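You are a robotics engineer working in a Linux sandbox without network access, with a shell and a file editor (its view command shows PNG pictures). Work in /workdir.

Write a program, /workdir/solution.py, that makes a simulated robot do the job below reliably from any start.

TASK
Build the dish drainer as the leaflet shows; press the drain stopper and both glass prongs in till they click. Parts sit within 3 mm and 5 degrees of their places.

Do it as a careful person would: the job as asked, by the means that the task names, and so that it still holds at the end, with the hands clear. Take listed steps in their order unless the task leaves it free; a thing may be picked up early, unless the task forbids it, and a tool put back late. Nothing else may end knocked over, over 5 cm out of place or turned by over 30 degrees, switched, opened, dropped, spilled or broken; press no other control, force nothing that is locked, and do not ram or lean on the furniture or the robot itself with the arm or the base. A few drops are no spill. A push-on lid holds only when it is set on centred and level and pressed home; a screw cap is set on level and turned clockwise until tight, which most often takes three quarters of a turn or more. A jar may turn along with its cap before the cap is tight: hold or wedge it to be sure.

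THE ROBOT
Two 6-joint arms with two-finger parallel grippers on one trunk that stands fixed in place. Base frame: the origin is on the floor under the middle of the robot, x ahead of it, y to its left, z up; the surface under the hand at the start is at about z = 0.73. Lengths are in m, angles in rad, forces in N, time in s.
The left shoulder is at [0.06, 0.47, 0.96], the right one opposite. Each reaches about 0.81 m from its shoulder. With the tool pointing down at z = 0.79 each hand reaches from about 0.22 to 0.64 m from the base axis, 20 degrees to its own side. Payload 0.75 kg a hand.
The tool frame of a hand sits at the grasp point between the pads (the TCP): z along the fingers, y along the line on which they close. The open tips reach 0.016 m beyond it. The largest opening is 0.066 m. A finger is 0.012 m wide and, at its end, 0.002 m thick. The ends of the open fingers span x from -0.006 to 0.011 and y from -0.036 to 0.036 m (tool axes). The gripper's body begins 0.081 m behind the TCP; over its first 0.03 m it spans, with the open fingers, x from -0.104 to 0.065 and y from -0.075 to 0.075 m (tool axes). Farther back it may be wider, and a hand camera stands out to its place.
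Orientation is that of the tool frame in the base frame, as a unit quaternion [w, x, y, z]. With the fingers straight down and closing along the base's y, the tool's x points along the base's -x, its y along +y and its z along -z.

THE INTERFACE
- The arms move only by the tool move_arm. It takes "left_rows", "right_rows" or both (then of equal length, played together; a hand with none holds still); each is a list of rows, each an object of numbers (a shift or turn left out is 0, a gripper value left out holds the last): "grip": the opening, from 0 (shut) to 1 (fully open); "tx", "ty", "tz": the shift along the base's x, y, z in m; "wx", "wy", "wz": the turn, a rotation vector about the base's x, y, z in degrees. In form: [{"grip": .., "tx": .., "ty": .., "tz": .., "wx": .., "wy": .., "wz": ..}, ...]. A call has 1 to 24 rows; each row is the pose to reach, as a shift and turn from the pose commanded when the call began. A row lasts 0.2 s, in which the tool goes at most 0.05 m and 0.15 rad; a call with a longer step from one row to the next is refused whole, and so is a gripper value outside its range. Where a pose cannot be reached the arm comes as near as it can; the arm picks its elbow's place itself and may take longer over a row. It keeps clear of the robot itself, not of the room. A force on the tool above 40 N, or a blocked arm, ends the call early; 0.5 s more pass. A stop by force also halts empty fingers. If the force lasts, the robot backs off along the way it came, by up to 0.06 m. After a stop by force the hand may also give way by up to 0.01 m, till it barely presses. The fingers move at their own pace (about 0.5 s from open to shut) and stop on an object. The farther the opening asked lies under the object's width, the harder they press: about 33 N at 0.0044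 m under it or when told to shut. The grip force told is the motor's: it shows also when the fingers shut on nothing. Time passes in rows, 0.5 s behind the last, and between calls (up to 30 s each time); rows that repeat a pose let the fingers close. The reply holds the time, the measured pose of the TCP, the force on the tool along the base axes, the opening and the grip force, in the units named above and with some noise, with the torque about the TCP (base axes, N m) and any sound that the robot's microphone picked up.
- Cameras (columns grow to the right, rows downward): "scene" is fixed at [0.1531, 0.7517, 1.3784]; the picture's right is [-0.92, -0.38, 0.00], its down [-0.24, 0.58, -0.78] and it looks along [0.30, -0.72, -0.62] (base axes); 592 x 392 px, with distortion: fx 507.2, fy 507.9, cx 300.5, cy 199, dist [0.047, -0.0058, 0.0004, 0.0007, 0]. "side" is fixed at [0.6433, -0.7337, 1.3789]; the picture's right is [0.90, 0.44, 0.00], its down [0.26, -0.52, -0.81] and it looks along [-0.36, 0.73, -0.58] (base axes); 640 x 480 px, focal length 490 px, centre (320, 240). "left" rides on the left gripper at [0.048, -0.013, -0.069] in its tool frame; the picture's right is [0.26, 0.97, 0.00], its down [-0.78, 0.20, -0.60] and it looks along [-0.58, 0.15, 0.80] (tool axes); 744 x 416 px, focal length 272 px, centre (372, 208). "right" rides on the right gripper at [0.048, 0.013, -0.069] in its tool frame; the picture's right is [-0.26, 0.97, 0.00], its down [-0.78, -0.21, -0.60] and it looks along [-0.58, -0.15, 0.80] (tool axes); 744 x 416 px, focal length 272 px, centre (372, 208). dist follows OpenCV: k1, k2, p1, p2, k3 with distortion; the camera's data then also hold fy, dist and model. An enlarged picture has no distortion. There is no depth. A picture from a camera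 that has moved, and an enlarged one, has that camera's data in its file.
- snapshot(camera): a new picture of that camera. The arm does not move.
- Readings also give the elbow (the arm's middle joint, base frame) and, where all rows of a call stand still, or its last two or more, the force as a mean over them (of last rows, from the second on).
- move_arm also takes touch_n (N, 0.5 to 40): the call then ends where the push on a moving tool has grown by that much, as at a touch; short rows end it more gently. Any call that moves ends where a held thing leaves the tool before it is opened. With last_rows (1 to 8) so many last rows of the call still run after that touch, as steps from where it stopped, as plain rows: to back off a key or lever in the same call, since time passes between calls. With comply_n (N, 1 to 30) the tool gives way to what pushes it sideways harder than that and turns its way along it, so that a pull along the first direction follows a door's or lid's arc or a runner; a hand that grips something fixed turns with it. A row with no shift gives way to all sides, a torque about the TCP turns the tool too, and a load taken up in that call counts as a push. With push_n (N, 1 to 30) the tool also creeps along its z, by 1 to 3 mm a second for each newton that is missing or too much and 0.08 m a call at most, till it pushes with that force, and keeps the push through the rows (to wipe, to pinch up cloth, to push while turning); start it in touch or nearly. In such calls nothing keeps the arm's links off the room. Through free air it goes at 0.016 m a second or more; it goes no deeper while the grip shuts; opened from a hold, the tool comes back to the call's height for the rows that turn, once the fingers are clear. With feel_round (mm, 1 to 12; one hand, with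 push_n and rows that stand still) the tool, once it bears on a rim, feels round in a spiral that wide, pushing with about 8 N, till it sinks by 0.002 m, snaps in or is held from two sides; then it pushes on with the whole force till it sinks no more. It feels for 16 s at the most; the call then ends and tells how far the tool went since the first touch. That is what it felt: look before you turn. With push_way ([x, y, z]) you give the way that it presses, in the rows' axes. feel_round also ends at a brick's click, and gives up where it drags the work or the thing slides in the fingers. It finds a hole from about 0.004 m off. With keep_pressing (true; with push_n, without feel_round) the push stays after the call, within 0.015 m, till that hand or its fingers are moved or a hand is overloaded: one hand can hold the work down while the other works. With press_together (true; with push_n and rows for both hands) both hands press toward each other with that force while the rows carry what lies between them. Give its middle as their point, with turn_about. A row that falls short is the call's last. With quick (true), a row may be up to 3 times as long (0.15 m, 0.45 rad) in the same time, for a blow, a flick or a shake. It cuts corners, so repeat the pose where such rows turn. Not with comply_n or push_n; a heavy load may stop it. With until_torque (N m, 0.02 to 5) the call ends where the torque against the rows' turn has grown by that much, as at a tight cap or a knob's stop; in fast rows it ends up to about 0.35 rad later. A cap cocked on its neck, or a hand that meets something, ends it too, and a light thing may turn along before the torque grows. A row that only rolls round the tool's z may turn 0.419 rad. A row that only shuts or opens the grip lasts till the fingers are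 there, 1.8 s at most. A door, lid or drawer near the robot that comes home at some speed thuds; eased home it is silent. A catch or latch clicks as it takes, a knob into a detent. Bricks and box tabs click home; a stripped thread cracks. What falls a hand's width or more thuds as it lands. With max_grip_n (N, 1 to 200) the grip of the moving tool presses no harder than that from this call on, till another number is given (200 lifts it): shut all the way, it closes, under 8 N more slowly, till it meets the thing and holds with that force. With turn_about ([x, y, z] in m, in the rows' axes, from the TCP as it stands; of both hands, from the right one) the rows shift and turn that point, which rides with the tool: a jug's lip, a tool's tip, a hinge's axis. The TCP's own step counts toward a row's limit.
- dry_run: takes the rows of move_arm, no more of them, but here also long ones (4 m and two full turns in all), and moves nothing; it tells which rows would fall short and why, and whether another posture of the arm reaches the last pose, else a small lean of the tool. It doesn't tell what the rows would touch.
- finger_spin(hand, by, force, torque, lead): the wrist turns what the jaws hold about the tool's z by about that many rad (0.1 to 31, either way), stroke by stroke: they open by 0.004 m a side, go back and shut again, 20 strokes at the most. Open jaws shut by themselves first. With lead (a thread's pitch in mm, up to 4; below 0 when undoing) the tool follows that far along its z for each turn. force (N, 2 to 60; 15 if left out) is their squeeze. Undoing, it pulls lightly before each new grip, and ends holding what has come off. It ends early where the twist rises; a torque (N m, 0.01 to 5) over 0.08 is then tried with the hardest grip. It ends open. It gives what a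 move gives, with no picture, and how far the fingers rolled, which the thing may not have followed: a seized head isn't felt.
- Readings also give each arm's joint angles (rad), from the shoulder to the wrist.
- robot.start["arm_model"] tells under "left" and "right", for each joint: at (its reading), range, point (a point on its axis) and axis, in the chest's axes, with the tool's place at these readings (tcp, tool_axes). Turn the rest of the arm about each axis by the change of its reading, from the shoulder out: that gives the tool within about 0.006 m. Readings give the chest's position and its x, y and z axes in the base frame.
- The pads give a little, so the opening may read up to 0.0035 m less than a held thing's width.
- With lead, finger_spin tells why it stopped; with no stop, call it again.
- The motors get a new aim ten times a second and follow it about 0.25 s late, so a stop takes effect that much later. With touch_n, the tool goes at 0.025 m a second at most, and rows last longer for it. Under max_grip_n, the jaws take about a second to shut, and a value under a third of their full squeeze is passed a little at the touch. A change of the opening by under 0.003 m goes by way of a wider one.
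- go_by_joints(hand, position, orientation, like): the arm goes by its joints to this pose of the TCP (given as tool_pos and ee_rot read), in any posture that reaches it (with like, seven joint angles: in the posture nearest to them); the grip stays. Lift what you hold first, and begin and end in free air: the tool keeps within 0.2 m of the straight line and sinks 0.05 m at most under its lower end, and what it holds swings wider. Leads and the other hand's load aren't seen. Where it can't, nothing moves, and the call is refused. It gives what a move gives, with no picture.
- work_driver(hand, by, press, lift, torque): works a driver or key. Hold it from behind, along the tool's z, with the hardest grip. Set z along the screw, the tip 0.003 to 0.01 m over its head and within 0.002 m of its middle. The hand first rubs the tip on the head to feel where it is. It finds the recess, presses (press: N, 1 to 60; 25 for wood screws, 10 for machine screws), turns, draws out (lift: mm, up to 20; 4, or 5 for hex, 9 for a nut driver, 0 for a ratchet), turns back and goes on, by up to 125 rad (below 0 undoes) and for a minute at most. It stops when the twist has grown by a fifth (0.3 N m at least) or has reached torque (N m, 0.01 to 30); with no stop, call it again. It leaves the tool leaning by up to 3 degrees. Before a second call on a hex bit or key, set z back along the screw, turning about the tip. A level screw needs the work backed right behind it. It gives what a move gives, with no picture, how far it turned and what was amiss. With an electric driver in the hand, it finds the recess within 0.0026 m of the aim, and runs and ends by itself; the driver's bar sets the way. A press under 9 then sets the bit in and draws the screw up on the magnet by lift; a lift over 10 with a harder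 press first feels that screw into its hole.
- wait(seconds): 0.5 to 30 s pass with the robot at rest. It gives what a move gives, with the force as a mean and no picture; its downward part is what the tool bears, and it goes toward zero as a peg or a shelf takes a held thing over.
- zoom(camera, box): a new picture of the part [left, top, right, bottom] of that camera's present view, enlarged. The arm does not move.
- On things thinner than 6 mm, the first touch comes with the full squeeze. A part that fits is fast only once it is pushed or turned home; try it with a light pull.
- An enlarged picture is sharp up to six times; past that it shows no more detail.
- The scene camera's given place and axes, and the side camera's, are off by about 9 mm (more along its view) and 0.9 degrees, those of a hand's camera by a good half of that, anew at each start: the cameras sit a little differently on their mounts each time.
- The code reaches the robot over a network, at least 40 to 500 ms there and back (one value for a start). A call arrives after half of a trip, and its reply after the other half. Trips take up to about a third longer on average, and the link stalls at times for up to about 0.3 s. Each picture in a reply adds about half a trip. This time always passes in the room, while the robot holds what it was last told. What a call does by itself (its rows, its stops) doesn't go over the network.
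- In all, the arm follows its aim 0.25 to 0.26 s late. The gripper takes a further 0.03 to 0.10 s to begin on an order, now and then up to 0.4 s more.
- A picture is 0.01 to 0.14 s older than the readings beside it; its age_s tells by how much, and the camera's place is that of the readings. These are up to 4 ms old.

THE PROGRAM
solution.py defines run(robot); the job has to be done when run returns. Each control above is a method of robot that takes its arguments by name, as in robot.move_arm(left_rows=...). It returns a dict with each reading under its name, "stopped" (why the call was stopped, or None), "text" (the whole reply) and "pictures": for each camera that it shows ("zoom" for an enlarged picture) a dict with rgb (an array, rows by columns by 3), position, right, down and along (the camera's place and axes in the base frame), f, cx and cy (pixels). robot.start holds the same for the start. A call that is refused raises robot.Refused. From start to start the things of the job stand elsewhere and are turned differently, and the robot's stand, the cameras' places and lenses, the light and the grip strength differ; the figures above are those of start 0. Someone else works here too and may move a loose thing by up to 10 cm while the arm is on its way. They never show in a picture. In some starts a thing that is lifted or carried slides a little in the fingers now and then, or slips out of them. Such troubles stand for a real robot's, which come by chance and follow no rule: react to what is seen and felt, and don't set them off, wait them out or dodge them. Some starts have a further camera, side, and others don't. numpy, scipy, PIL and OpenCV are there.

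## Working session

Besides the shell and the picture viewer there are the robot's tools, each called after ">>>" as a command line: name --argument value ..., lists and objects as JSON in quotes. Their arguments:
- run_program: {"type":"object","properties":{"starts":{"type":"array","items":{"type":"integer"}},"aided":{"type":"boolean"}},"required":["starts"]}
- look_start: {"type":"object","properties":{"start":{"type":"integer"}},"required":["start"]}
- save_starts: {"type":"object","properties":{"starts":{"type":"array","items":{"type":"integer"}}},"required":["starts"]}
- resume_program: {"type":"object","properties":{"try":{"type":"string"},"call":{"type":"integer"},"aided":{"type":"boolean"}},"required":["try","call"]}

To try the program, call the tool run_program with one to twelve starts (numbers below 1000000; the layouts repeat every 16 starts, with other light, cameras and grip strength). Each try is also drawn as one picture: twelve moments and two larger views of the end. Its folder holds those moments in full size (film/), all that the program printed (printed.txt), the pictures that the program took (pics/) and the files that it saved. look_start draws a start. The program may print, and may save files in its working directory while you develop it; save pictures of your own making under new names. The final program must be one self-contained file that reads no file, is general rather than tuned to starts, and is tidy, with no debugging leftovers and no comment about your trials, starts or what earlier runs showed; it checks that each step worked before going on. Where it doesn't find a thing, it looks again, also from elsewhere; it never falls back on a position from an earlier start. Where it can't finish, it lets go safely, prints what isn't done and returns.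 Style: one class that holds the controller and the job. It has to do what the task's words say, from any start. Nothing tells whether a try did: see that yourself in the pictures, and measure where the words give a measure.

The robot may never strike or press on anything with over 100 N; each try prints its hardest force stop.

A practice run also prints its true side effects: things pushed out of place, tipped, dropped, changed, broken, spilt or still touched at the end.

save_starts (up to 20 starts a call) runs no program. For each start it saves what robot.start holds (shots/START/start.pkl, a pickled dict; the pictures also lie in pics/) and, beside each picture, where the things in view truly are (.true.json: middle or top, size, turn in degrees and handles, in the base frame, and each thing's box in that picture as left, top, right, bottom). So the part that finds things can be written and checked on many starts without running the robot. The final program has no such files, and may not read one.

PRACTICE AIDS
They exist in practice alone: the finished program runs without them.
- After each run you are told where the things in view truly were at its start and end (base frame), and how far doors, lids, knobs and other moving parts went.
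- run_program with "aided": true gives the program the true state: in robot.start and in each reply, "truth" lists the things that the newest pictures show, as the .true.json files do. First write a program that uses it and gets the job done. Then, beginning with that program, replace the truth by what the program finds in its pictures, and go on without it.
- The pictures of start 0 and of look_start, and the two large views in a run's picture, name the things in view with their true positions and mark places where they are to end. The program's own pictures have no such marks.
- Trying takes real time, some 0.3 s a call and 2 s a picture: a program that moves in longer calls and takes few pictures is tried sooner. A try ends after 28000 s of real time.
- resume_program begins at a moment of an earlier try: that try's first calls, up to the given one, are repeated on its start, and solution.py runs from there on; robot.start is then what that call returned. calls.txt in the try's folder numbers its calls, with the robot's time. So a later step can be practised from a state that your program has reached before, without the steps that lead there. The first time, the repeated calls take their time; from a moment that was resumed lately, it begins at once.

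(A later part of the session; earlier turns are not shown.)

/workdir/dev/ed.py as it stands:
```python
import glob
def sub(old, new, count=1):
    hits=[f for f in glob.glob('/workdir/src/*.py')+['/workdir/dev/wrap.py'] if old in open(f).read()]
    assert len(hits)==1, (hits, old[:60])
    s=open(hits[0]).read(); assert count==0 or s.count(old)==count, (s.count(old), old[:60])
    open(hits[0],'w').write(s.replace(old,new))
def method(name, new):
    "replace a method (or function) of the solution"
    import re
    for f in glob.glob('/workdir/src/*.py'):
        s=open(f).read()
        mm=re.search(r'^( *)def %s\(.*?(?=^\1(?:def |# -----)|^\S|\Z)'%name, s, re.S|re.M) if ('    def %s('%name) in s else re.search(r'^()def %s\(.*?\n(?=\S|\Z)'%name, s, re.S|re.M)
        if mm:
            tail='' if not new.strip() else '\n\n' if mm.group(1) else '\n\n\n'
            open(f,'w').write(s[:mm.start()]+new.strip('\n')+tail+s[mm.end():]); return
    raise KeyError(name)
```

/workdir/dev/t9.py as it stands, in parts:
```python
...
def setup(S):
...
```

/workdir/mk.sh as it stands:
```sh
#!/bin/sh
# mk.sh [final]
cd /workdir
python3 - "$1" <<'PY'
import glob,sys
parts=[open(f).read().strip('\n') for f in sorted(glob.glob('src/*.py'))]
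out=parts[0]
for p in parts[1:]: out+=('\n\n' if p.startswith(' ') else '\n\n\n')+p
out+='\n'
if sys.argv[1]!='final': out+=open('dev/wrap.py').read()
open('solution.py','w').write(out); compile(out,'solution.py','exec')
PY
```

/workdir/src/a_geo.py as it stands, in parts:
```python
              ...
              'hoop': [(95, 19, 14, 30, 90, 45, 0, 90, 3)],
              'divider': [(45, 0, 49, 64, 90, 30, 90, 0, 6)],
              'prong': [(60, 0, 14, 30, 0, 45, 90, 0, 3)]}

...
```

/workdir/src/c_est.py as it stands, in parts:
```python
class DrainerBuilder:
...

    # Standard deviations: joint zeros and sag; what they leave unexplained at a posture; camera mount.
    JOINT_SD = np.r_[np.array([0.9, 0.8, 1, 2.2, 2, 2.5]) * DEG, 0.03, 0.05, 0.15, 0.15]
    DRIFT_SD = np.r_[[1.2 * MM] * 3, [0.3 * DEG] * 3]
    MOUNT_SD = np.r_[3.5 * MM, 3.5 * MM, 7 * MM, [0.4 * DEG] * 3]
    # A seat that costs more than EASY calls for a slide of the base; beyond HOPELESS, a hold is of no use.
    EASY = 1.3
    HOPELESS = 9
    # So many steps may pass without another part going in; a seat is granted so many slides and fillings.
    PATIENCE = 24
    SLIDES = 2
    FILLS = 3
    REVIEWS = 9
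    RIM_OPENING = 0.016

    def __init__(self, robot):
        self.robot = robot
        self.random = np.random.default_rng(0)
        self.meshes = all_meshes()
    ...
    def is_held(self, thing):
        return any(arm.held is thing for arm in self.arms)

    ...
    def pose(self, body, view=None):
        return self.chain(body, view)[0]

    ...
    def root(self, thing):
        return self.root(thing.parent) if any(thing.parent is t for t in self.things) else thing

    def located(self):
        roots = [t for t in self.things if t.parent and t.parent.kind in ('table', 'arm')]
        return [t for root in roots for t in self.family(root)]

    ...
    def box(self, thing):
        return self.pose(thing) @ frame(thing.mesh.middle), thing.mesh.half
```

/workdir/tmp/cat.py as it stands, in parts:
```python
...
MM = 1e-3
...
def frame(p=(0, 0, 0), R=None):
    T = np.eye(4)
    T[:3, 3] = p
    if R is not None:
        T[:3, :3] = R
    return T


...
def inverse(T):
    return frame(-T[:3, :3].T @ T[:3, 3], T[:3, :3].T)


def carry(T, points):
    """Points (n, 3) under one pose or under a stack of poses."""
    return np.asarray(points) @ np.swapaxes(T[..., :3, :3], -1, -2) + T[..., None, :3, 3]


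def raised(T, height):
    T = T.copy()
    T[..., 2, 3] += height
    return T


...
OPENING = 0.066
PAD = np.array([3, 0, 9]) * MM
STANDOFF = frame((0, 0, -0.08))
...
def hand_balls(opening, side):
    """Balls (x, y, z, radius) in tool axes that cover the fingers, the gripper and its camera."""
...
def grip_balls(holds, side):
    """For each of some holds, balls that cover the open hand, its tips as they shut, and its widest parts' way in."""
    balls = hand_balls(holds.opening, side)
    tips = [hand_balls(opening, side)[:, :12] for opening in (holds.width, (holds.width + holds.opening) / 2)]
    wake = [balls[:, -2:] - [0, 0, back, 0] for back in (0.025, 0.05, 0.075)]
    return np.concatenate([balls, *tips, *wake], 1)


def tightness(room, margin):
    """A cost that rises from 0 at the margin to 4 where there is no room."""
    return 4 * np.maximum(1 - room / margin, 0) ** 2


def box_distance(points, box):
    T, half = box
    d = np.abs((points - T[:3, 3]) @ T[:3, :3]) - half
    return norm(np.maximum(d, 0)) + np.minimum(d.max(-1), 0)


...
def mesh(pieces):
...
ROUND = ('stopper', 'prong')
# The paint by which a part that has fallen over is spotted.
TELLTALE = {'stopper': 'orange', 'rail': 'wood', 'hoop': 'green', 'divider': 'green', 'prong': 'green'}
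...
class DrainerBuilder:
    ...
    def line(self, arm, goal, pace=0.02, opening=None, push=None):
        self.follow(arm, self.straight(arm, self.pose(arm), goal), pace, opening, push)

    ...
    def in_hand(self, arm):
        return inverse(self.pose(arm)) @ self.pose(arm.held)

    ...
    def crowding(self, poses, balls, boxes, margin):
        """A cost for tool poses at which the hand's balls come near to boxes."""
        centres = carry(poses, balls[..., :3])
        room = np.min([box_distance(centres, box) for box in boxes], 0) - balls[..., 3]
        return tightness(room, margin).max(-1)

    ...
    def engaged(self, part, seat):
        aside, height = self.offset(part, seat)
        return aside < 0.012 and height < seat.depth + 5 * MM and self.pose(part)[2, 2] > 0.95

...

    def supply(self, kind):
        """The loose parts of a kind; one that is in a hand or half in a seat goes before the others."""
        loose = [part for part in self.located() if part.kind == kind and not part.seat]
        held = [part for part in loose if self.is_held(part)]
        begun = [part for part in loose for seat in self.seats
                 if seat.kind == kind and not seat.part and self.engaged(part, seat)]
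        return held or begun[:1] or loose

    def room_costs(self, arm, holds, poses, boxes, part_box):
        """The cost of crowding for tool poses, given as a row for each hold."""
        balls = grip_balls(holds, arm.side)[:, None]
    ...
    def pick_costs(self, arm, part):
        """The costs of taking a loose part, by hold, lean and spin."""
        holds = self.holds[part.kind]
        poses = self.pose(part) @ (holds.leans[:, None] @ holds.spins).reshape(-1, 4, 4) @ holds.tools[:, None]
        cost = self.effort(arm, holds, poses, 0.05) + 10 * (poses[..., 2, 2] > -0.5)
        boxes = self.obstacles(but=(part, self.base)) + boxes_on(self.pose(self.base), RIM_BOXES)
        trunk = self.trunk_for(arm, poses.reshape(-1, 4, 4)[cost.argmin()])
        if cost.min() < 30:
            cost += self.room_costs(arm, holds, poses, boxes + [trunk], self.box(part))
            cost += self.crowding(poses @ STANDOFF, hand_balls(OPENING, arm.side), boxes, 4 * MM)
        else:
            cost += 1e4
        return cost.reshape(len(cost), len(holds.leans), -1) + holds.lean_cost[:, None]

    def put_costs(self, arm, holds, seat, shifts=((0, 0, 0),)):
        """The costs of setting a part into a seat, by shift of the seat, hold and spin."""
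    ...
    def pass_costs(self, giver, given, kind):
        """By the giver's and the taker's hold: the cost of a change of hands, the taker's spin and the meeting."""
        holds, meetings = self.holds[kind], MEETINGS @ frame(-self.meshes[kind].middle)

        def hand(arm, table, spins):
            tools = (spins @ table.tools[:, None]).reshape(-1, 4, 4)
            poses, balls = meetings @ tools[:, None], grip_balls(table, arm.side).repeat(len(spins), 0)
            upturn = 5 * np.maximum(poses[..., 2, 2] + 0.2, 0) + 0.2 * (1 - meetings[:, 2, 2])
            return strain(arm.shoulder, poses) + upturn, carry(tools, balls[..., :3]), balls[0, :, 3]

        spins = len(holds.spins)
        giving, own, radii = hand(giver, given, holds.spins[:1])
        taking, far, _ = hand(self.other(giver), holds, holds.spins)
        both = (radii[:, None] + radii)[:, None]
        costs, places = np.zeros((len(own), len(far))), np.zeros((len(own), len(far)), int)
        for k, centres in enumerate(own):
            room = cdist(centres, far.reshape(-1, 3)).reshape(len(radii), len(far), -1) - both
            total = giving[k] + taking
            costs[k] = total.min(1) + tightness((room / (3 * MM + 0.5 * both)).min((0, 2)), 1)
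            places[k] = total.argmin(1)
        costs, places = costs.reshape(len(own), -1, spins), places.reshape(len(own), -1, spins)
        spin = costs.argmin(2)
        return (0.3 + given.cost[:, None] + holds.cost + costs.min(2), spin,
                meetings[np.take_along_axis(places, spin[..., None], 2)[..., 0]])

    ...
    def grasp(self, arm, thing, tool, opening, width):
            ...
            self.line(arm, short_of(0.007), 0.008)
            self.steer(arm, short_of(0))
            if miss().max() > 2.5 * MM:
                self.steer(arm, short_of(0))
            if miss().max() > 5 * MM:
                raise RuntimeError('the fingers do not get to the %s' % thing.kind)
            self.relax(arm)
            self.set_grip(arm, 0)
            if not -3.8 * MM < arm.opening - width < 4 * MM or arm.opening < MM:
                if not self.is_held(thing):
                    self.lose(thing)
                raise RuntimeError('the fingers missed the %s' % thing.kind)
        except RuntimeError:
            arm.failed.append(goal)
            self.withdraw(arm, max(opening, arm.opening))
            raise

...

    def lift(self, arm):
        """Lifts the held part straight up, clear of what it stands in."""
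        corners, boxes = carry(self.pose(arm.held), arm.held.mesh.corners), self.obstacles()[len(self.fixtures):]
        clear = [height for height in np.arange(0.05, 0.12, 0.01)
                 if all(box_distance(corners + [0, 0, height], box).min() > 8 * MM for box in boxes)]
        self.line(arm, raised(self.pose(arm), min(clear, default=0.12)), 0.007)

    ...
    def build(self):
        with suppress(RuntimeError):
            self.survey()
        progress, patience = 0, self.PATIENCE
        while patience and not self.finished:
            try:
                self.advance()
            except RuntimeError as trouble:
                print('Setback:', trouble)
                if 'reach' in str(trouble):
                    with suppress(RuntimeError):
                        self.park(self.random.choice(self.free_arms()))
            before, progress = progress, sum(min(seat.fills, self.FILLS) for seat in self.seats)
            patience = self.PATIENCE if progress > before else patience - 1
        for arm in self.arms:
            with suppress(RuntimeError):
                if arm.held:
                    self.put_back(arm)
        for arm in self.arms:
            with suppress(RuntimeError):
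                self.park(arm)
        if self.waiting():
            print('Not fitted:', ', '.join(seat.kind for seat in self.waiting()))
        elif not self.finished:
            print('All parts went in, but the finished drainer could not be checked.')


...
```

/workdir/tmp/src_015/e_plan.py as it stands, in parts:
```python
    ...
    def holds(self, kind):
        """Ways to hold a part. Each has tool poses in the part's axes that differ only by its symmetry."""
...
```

```bash
cd /workdir/dev && python3 - <<'E'
from ed import *
method('supply','''    def supply(self, kind):
        """The loose parts of a kind. One in a hand, half in a seat or fallen onto something goes before the others."""
        loose = [part for part in self.located() if part.kind == kind and not part.seat]
        held = [part for part in loose if self.is_held(part)]
        begun = [part for part in loose for seat in self.seats
                 if seat.kind == kind and not seat.part and self.engaged(part, seat)]
        lodged = [part for part in loose if part.handled and part.parent is self.table
                  and (self.box(part)[0] - self.pose(self.table))[2, 3] > part.mesh.half.min() + 4 * MM]
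        return held or begun[:1] or lodged or loose
''')
sub("""              'divider': [(45, 0, 49, 64, 90, 30, 90, 0, 6)],
              'prong': [(60, 0, 14, 30, 0, 45, 90, 0, 3)]}""",
"""              'divider': [(height, 0, 49, 64, 90, 45, 90, 0, 6) for height in (45, 18, 72)],
              'prong': [(height, 0, 14, 28, 0, 45, 90, 0, 3) for height in (60, 25, 82)]}""")
sub("tightness((room / (3 * MM + 0.5 * both)).min((0, 2)), 1)","tightness((room / (9 * MM + 0.4 * both)).min((0, 2)), 1)")
sub("""            if not -3.8 * MM < arm.opening - width < 4 * MM or arm.opening < MM:
""","""            # A grip that reads too wide on a held part has caught a finger of the other hand.
            if not -3.8 * MM < arm.opening - width < (0.3 if self.is_held(thing) else 4) * MM or arm.opening < MM:
""")
sub("""            cost += self.crowding(poses @ STANDOFF, hand_balls(OPENING, arm.side), boxes, 4 * MM)
""","""            cost += self.crowding(poses @ STANDOFF, hand_balls(OPENING, arm.side), boxes, 4 * MM)
            # A part that has fallen may lie right beside things that topple easily.
            tall = [self.box(t) for t in self.located() if t.kind in TOP_HEAVY and not t.seat and t is not part]
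            if part.handled and tall:
                cost += self.crowding(poses, grip_balls(holds, arm.side)[:, None], tall, 0.02)
""")
sub("""# The paint by which a part that has fallen over is spotted.""","""TOP_HEAVY = ('cup', 'divider', 'prong')
# The paint by which a part that has fallen over is spotted.""")
sub("""    def lift(self, arm):
        \"\"\"Lifts the held part straight up, clear of what it stands in.\"\"\"
""","""    def draw_out(self, arm):
        \"\"\"Draws a held part that lies with one end under a hoop out along its own length.\"\"\"
        T, corners = self.pose(arm.held), arm.held.mesh.corners
        points = np.linspace(corners[::2], corners[1::2], 24).reshape(-1, 3)
        covered = np.zeros(len(points), bool)
        for hoop in self.located():
            if hoop.kind == 'hoop' and hoop is not self.root(hoop):
                covered |= box_distance(carry(T, points), self.box(hoop)) < 4 * MM
        along = points[:, 2] - carry(inverse(self.in_hand(arm)), [PAD])[0, 2]
        if abs(T[2, 2]) < 0.5 and covered.any() and abs(along[covered].mean()) > 0.02:
            inward = np.sign(along[covered].mean())
            depth = (inward * along).max() - (inward * along)[covered].min() + 5 * MM
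            self.line(arm, raised(self.pose(arm), 0.015), 0.007)
            self.line(arm, frame(-inward * depth * T[:3, 2] * [1, 1, 0]) @ self.pose(arm), 0.007)

    def lift(self, arm):
        \"\"\"Lifts the held part straight up, clear of what it stands in.\"\"\"
        self.draw_out(arm)
""")
sub("""                print('Setback:', trouble)
""","""                print('Setback:', trouble)
                patience -= self.BUMP * ('force' in str(trouble))
""")
sub("while patience and not self.finished:","while patience > 0 and not self.finished:")
sub("""    # So many steps may pass without another part going in; a seat is granted so many slides and fillings.
    PATIENCE = 24
""","""    # So many steps may pass without another part going in; a stop by force uses up so many more of them.
    PATIENCE = 24
    BUMP = 4
    # A seat is granted so many slides and fillings.
""")
E
cd ..; ./mk.sh final; python3 dev/chk.py; sed -n '/def root/,/^$/p; /def is_held/,/^$/p' src/c_est.py
cat > dev/t73.py <<'E'
from t9 import *
b=setup(0)
for k in ('stopper','rail','hoop','divider','prong','cup'):
    H=b.holds[k]; P=b.pass_costs(b.arms[0],H,k)[0]; U=H.upright
    side=(P-H.cost[:,None])[~U][:,U].min(1) if (~U).any() else np.zeros(1)
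    print(k,len(U),'up-up %.2f'%P[U][:,U].min(),'side-up',np.round(np.percentile(side,[0,25,50,75,100]),1))
E
cd dev; python3 t73.py & SUB="[('9 * MM + 0.4 * both','3 * MM + 0.5 * both')]" python3 t73.py > ../tmp/o.txt; wait; echo old; cat ../tmp/o.txt; (python3 t9.py 12 13 & python3 t9.py 14 9; wait)
```

```text
lines 2099 long []
    def is_held(self, thing):
        return any(arm.held is thing for arm in self.arms)

    def root(self, thing):
        return self.root(thing.parent) if any(thing.parent is t for t in self.things) else thing

stopper 52 up-up 7.60 side-up [0.6 0.7 3.2 4.1 8. ]
rail 105 up-up 1.49 side-up [0.4 0.5 0.6 1.1 1.2]
hoop 187 up-up 0.92 side-up [0.4 0.6 0.7 1.1 6.7]
divider 156 up-up 1.03 side-up [0.4 0.5 0.6 0.9 7.5]
prong 61 up-up 7.08 side-up [0.4 0.4 0.6 0.6 7.6]
cup 95 up-up 1.18 side-up [0. 0. 0. 0. 0.]
old
stopper 52 up-up 10.05 side-up [ 0.5  0.7  2.2  3.7 11.6]
rail 105 up-up 1.47 side-up [0.4 0.5 0.5 1.1 1.1]
hoop 187 up-up 0.89 side-up [0.4 0.5 0.6 0.7 8.3]
divider 156 up-up 0.95 side-up [0.4 0.5 0.6 0.8 8.4]
prong 61 up-up 9.55 side-up [ 0.4  0.4  0.6  0.6 10.4]
cup 95 up-up 1.09 side-up [0. 0. 0. 0. 0.]
12  sR5/0:0.9 rR0/0:0.1 rR35/0:0.8[SLIDE r[-10   3] x374 at[ -53 -103] room25] hL5/0:0.1 hL15/0:0.1 hL20/0:0.4 hL25/0:2.0 hL20/10:2.3>R60/19(29) cR0/0:0.1 dR5/0:0.1 pR0/0:0.0 pR0/0:0.0 48s
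14  sR20/0:0.7 rR5/0:0.1 rR19/0:0.9[SLIDE r[-10   6] x327 at[ -47 -103] room175] hL30/0:0.3 hL50/19:1.6 hL55/9:1.7>R25/19(30) hL50/9:1.8>R30/19(30) hL60/9:1.7>R20/19(29) cR10/0:0.1 dR10/0:0.4 pR10/0:0.0 pR20/0:0.1 56s
13  sR0/0:0.0 rR20/0:0.4 rR15/0:7.7!![SLIDE l[-10  -3] x443 at[ -51 -103] room84][SLIDE l[0 9] x443 at[-158   -1] room165] hL5/0:0.1 hL10/0:0.1 hL20/0:0.2 hL25/19:0.6 hL35/19:1.6 cR5/0:0.1 dR15/0:0.2 pR5/0:0.0 pR10/0:0.0 37s
9  sR0/0:0.3 rL20/0:0.2[SLIDE r[-8  0] x413 at[  -3 -103] room58] rL25/0:0.9[SLIDE r[-2  1] x388 at[ -53 -103] room33] hL0/0:0.1 hL5/0:0.1 hL20/0:0.2 hL25/19:0.7 hL45/19:1.2 cR5/0:0.1 dR0/0:0.1 pR0/0:0.0 pR0/0:0.0 37s
```

```bash
cd /workdir; ls; ls src dev; wc -l src/*.py solution.py; cat mk.sh; cat dev/wrap.py
```

```text
dev
mk.sh
mont.py
pics
runs
shots
solution.py
src
start0
tmp
dev:
chk.py
e1.py
e2.py
e3.py
e4.py
e5.py
e6.py
e7.py
e8.py
ed.py
kin.py
lg.sh
models.py
off.py
ov.py
ovc.py
raw.py
rawl.py
replay.py
sm.sh
sv.py
svs.py
t1.py
t10.py
t11.py
t12.py
t13.py
t14.py
t15.py
t16.py
t17.py
t18.py
t19.py
t2.py
t20.py
t21.py
t22.py
t23.py
t3.py
t30.py
t31.py
t32.py
t33.py
t34.py
t35.py
t36.py
t37.py
t38.py
t39.py
t4.py
t5.py
t50.py
t51.py
t52.py
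t53.py
t54.py
t55.py
t56.py
t57.py
t58.py
t6.py
t60.py
t61.py
t62.py
t63.py
t64.py
t65.py
t66.py
t7.py
t70.py
t71.py
t72.py
t72.sh
t73.py
t8.py
t9.py
vis.py
wrap.py

src:
a_geo.py
b_vis.py
c_est.py
d_move.py
e_plan.py
f_job.py
   444 src/a_geo.py
   187 src/b_vis.py
   443 src/c_est.py
   254 src/d_move.py
   229 src/e_plan.py
   539 src/f_job.py
  2099 solution.py
  4195 total
#!/bin/sh
# mk.sh [final]
cd /workdir
python3 - "$1" <<'PY'
import glob,sys
parts=[open(f).read().strip('\n') for f in sorted(glob.glob('src/*.py'))]
out=parts[0]
for p in parts[1:]: out+=('\n\n' if p.startswith(' ') else '\n\n\n')+p
out+='\n'
if sys.argv[1]!='final': out+=open('dev/wrap.py').read()
open('solution.py','w').write(out); compile(out,'solution.py','exec')
PY


# ================= development wrapper =================
import pickle as _pk, time as _tm, traceback as _tb
DROPS = [()]; STOP_AT = 0; SKEW = 0; MISS = 0
class _Robot:
    def __init__(s, r):
        s.r, s.start, s.Refused, s.n, s.t, s.truth = r, r.start, r.Refused, 0, 0, r.start.get('truth')
        s.f = open('log.pkl', 'wb'); s.txt = open('log.txt', 'w'); s.t0 = _tm.time(); s.keep('start', {}, r.start)
    def keep(s, name, k, r):
        for cam, p in r['pictures'].items(): p['file'] = '%03d_%s.png' % (s.n, cam)
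        s.dump((name, s.n, k, dict(r, pictures={c: {a: b for a, b in p.items() if a != 'rgb'} for c, p in r['pictures'].items()})))
    def dump(s, x): _pk.dump(x, s.f); s.f.flush()
    def say(s, *a): print('%d %.0fs' % (s.n, s.t), *a, file=s.txt, flush=True)
    def __getattr__(s, name):
        def call(**k):
            r = getattr(s.r, name)(**k); s.n += 1; s.t = r.get('time_s', s.t); s.keep(name, k, r)
            if r['pictures']: s.truth = r.get('truth')
            if r['stopped'] or r.get('heard') or any('reach' in x for x in r): s.say('  !!', r['stopped'], r.get('heard'), [(x, v) for x, v in r.items() if 'reach' in x])
            return r
        return call
def _f(v, k=1e3, d=1): return '[' + ' '.join('%.*f' % (d, x * k) for x in np.ravel(v)) + ']'
def _g(g): return _f(g[:3]) + _f(g[3:], 1 / DEG)
def yaw_of(T): return np.arctan2(T[1, 0], T[0, 0])
class _Dev(DrainerBuilder):
    plan = None
    def take_readings(s, reply):
        super().take_readings(reply)
        for arm in s.arms: arm.force = np.array(reply[arm.name + '_force'])
    def new_view(s, arm, picture, blur=1.0):
        v = super().new_view(arm, picture, blur); v.file = picture['file']; return v
    def fit(s, view, thing, *a, **k):
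        r = super().fit(view, thing, *a, **k)
        if r[1]: s.fits = getattr(s, 'fits', [])[-40:] + ['%s%s:%.2f/%d' % (thing.kind[:2], view.file[-6], *r)]
        return r
    def keep_views(s, views):
        for v in views:
            W = inverse(s.pose(v.camera, v))
            s.robot.dump(('view', s.robot.n, v.file, dict(f=v.f, centre=v.centre, size=v.size, W=W, arm=v.arm.name,
                things=[(t.kind, W @ s.pose(t, v), t.parent.kind) for t in s.located()], fingers=[(a.opening, W @ s.pose(a, v)) for a in s.arms])))
    def find(s, thing, views, *a, **k):
        s.fits = []; r = super().find(thing, views, *a, **k); s.keep_views(views)
        s.robot.say('find', thing.kind, r, *((_f(s.pose(thing)[:3, 3], 1, 3), '%.0f' % (yaw_of(s.pose(thing)) / DEG), thing.parent.kind, s.true_state(thing) if thing.kind in HOLDS and s.base.parent else '') if r else s.fits[:12])); return r
    def confirm(s, thing, views, *a, **k):
        s.fits = []; root = s.root(thing); T = s.pose(root)
        try: super().confirm(thing, views, *a, **k)
        finally:
            s.keep_views(views); s.robot.say('  confirm', thing.kind, bool(root.parent), _g(gap(T, s.pose(root))), *s.fits[:14]); s.fits = []
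    def measure_held(s, arm, views):
        s.fits = []; H = s.in_hand(arm)
        try: super().measure_held(arm, views)
        finally:
            s.keep_views(views); s.robot.say('  held', s.state() if s.plan else '', *s.fits, 'inhand', _g(gap(H, s.in_hand(arm))), s.true_state(arm.held)); s.fits = []
    def state(s):
        return _g(gap(s.seat_pose(s.plan.seat) @ s.plan.spin, s.pose(s.plan.part)))
    def true_state(s, part):
        tr = s.robot.truth or []; name = dict(rail='drainer rail', hoop='plate hoop', cup='cutlery cup', divider='cup divider', prong='glass prong', stopper='drain stopper')[part.kind]
        B = [t for t in tr if t['name'] == 'drainer base']; c = s.box(part)[0][:3, 3]; P = [t for t in tr if t['name'] == name and norm(c - t['centre']) < 0.025]
        if not P: return ''
        P = min(P, key=lambda t: norm(c - t['centre']))
        return 'err ' + _f(c - P['centre'] - ((s.pose(s.base) @ [.001, 0, .012, 1])[:3] - B[0]['centre'] if B else 0)) + ' tilt %.1f/%s' % (np.arccos(min(1, s.pose(part)[2, 2])) / DEG, P['tilt'])
    def steer(s, arm, goal, *a, **k):
        super().steer(arm, goal, *a, **k)
        s.robot.say('    steer', s.state() if arm.held and s.plan else _g(gap(goal, s.pose(arm))), 'push', k.get('push'), 'F', _f(arm.force, 1, 0))
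    def watch(s, arm, points, *a, **k):
        r = super().watch(arm, points, *a, **k); s.robot.say('  watch', arm.name, r, 'cam-target', _f(s.pose(arm.camera)[:3, 3] - points.mean(0), d=0)); return r
    def set_grip(s, arm, opening):
        super().set_grip(arm, opening); s.robot.say('  grip %.4f' % opening, arm.opening)
    def desc(s, g):
        T = g.tool @ frame(PAD); return '%s %s%d/%d' % (g.part.kind, g.arm.name[0].upper(), round(np.arccos(-T[2, 2]) / DEG), round(1e3 * norm(T[:2, 3])))
    def pick(s, grip, seat):
        s.robot.say('PICK', s.desc(grip), 'real %.0f' % (_tm.time() - s.robot.t0)); super().pick(grip, seat)
    def change_hands(s, grip, meeting):
        s.robot.say('PASS', s.desc(grip)); super().change_hands(grip, meeting)
    def place(s, plan):
        s.plan = plan; s.robot.say('PLACE', plan.part.kind, plan.arm.name, _f(plan.seat.rel[:3, 3], d=0))
        try: return super().place(plan)
        finally: s.plan = None
    skew = SKEW
    def sink(s, plan):
        if plan.part.kind == 'rail' and s.skew and not getattr(plan.part, 'skewed', 0):
            plan.part.skewed = 1; s.skew -= 1; e = frame((0.086 * (-1) ** s.skew, 0, 0)); s.robot.say('TESTSKEW')
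            plan.spin = e @ flat(yaw=(1.5 + s.skew) * DEG) @ inverse(e) @ plan.spin
            s.line(plan.arm, s.tool_over(plan, 0.03), 0.007); s.lower(plan, 0.016)
            for h, p in ((13, 2), (10, 4), (7, 8), (5, 10)): s.steer(plan.arm, s.tool_over(plan, h * MM), push=p)
            return True
        if plan.part.kind == 'divider' and MISS and not getattr(plan.part, 'missed', 0):
            k = int(round(1e4 * norm(np.array(s.robot.start['left_tool_pos'])))) % 6
            e = [frame((0.005, 0, 0)), frame((-0.005, 0, 0)), frame((0, 0.003, 0)), frame((0, -0.003, 0)), flat(0, 0.002, 0, 5 * DEG), flat(0.003, -0.002, 0, 5 * DEG)][k]
            plan.part.missed = 1; s.robot.say('TESTMISS', k); old = plan.seat.rel; plan.seat.rel = old @ e
            s.line(plan.arm, s.tool_over(plan, 0.1), 0.007); s.lower(plan, 0.086)
            def inspect(*a, **k): plan.seat.rel = old; del s.inspect; return s.inspect(*a, **k)
            s.inspect = inspect
        r = super().sink(plan)
        if not r: s.robot.say('STUCK', s.state())
        return r
    def shows(s, part, views):
        s.fits = []; r = super().shows(part, views); s.keep_views(views)
        if not r: s.robot.say('UNSEEN', part.kind, *s.fits)
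        return r
    def sits(s, part, seat):
        r = super().sits(part, seat); s.robot.say('END', part.kind, r, *s.fits, _f(s.offset(part, seat)), s.true_state(part)); return r
    def tops(s):
        s.robot.say('TOPS', _f([carry(inverse(s.seat_pose(h.seat)) @ s.pose(h), [HOOP_TOP])[0, 0] for h in s.fitted('hoop')]), _f([s.x[h.slot][0] for h in s.fitted('rail')]), _f([s.x[h.slot][5] for h in s.fitted('hoop')], 1 / DEG))
    def right_hoop(s, hoops):
        s.tops(); s.robot.say('STRAIGHT'); super().right_hoop(hoops)
    def wiggle(s, arm, seat):
        T = s.pose(arm) @ frame(PAD); super().wiggle(arm, seat); s.robot.say('  WIGGLE', _g(gap(T, s.pose(arm) @ frame(PAD))), '%.1f' % (1e3 * carry(inverse(s.seat_pose(seat)) @ s.pose(arm), [PAD])[0, 0]), arm.opening)
    def review(s):
        s.robot.say('REVIEW'); super().review()
        if s.finished: s.tops()
    def advance(s):
        if STOP_AT and len(s.waiting()) <= 12 - STOP_AT: s.finished = True; return
        try: super().advance()
        except RuntimeError as e: s.robot.say('FAILED', e); raise
    drops = None
    def lift(s, arm):
        if s.drops is None: s.drops = list(DROPS[int(round(1e4 * norm(np.array(s.robot.start['left_tool_pos'])))) % len(DROPS)])
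        if arm.held.kind not in s.drops: return super().lift(arm)
        s.drops.remove(arm.held.kind); s.robot.say('TESTDROP', arm.held.kind)
        s.line(arm, raised(s.pose(arm), dict(hoop=0.06, divider=0.06).get(arm.held.kind, 0.04)), 0.007)
        if arm.held.kind == 'stopper': s.line(arm, s.pose(arm) @ frame(R=rot((0, 0.6 * np.sign(s.pose(arm)[2, 0] + 0.1), 0))))
        if arm.held.kind in ('hoop', 'divider'): s.line(arm, frame((0.004, 0.004, 0)) @ s.pose(arm))
        s.lose(arm.held); s.line(arm, raised(s.pose(arm), 0.04), 0.007, opening=arm.opening + 6 * MM); raise RuntimeError('test drop')
    def slide_base(s, slide):
        T = s.pose(s.base); s.robot.say('SLIDE', slide.arm.name[0].upper(), _f(slide.stops[-1][:2], d=0), 'at', _f(slide.tool[:3, 3]))
        super().slide_base(slide); s.robot.say('END slid', _g(gap(T, s.pose(s.base))))
def run(robot):
    r = _Robot(robot)
    try: _Dev(r).build()
    except Exception: r.say(_tb.format_exc()); print(_tb.format_exc()[-600:])
    r.say('FINISHED real %.0f cpu %.0f' % (_tm.time() - r.t0, _tm.process_time()))
```

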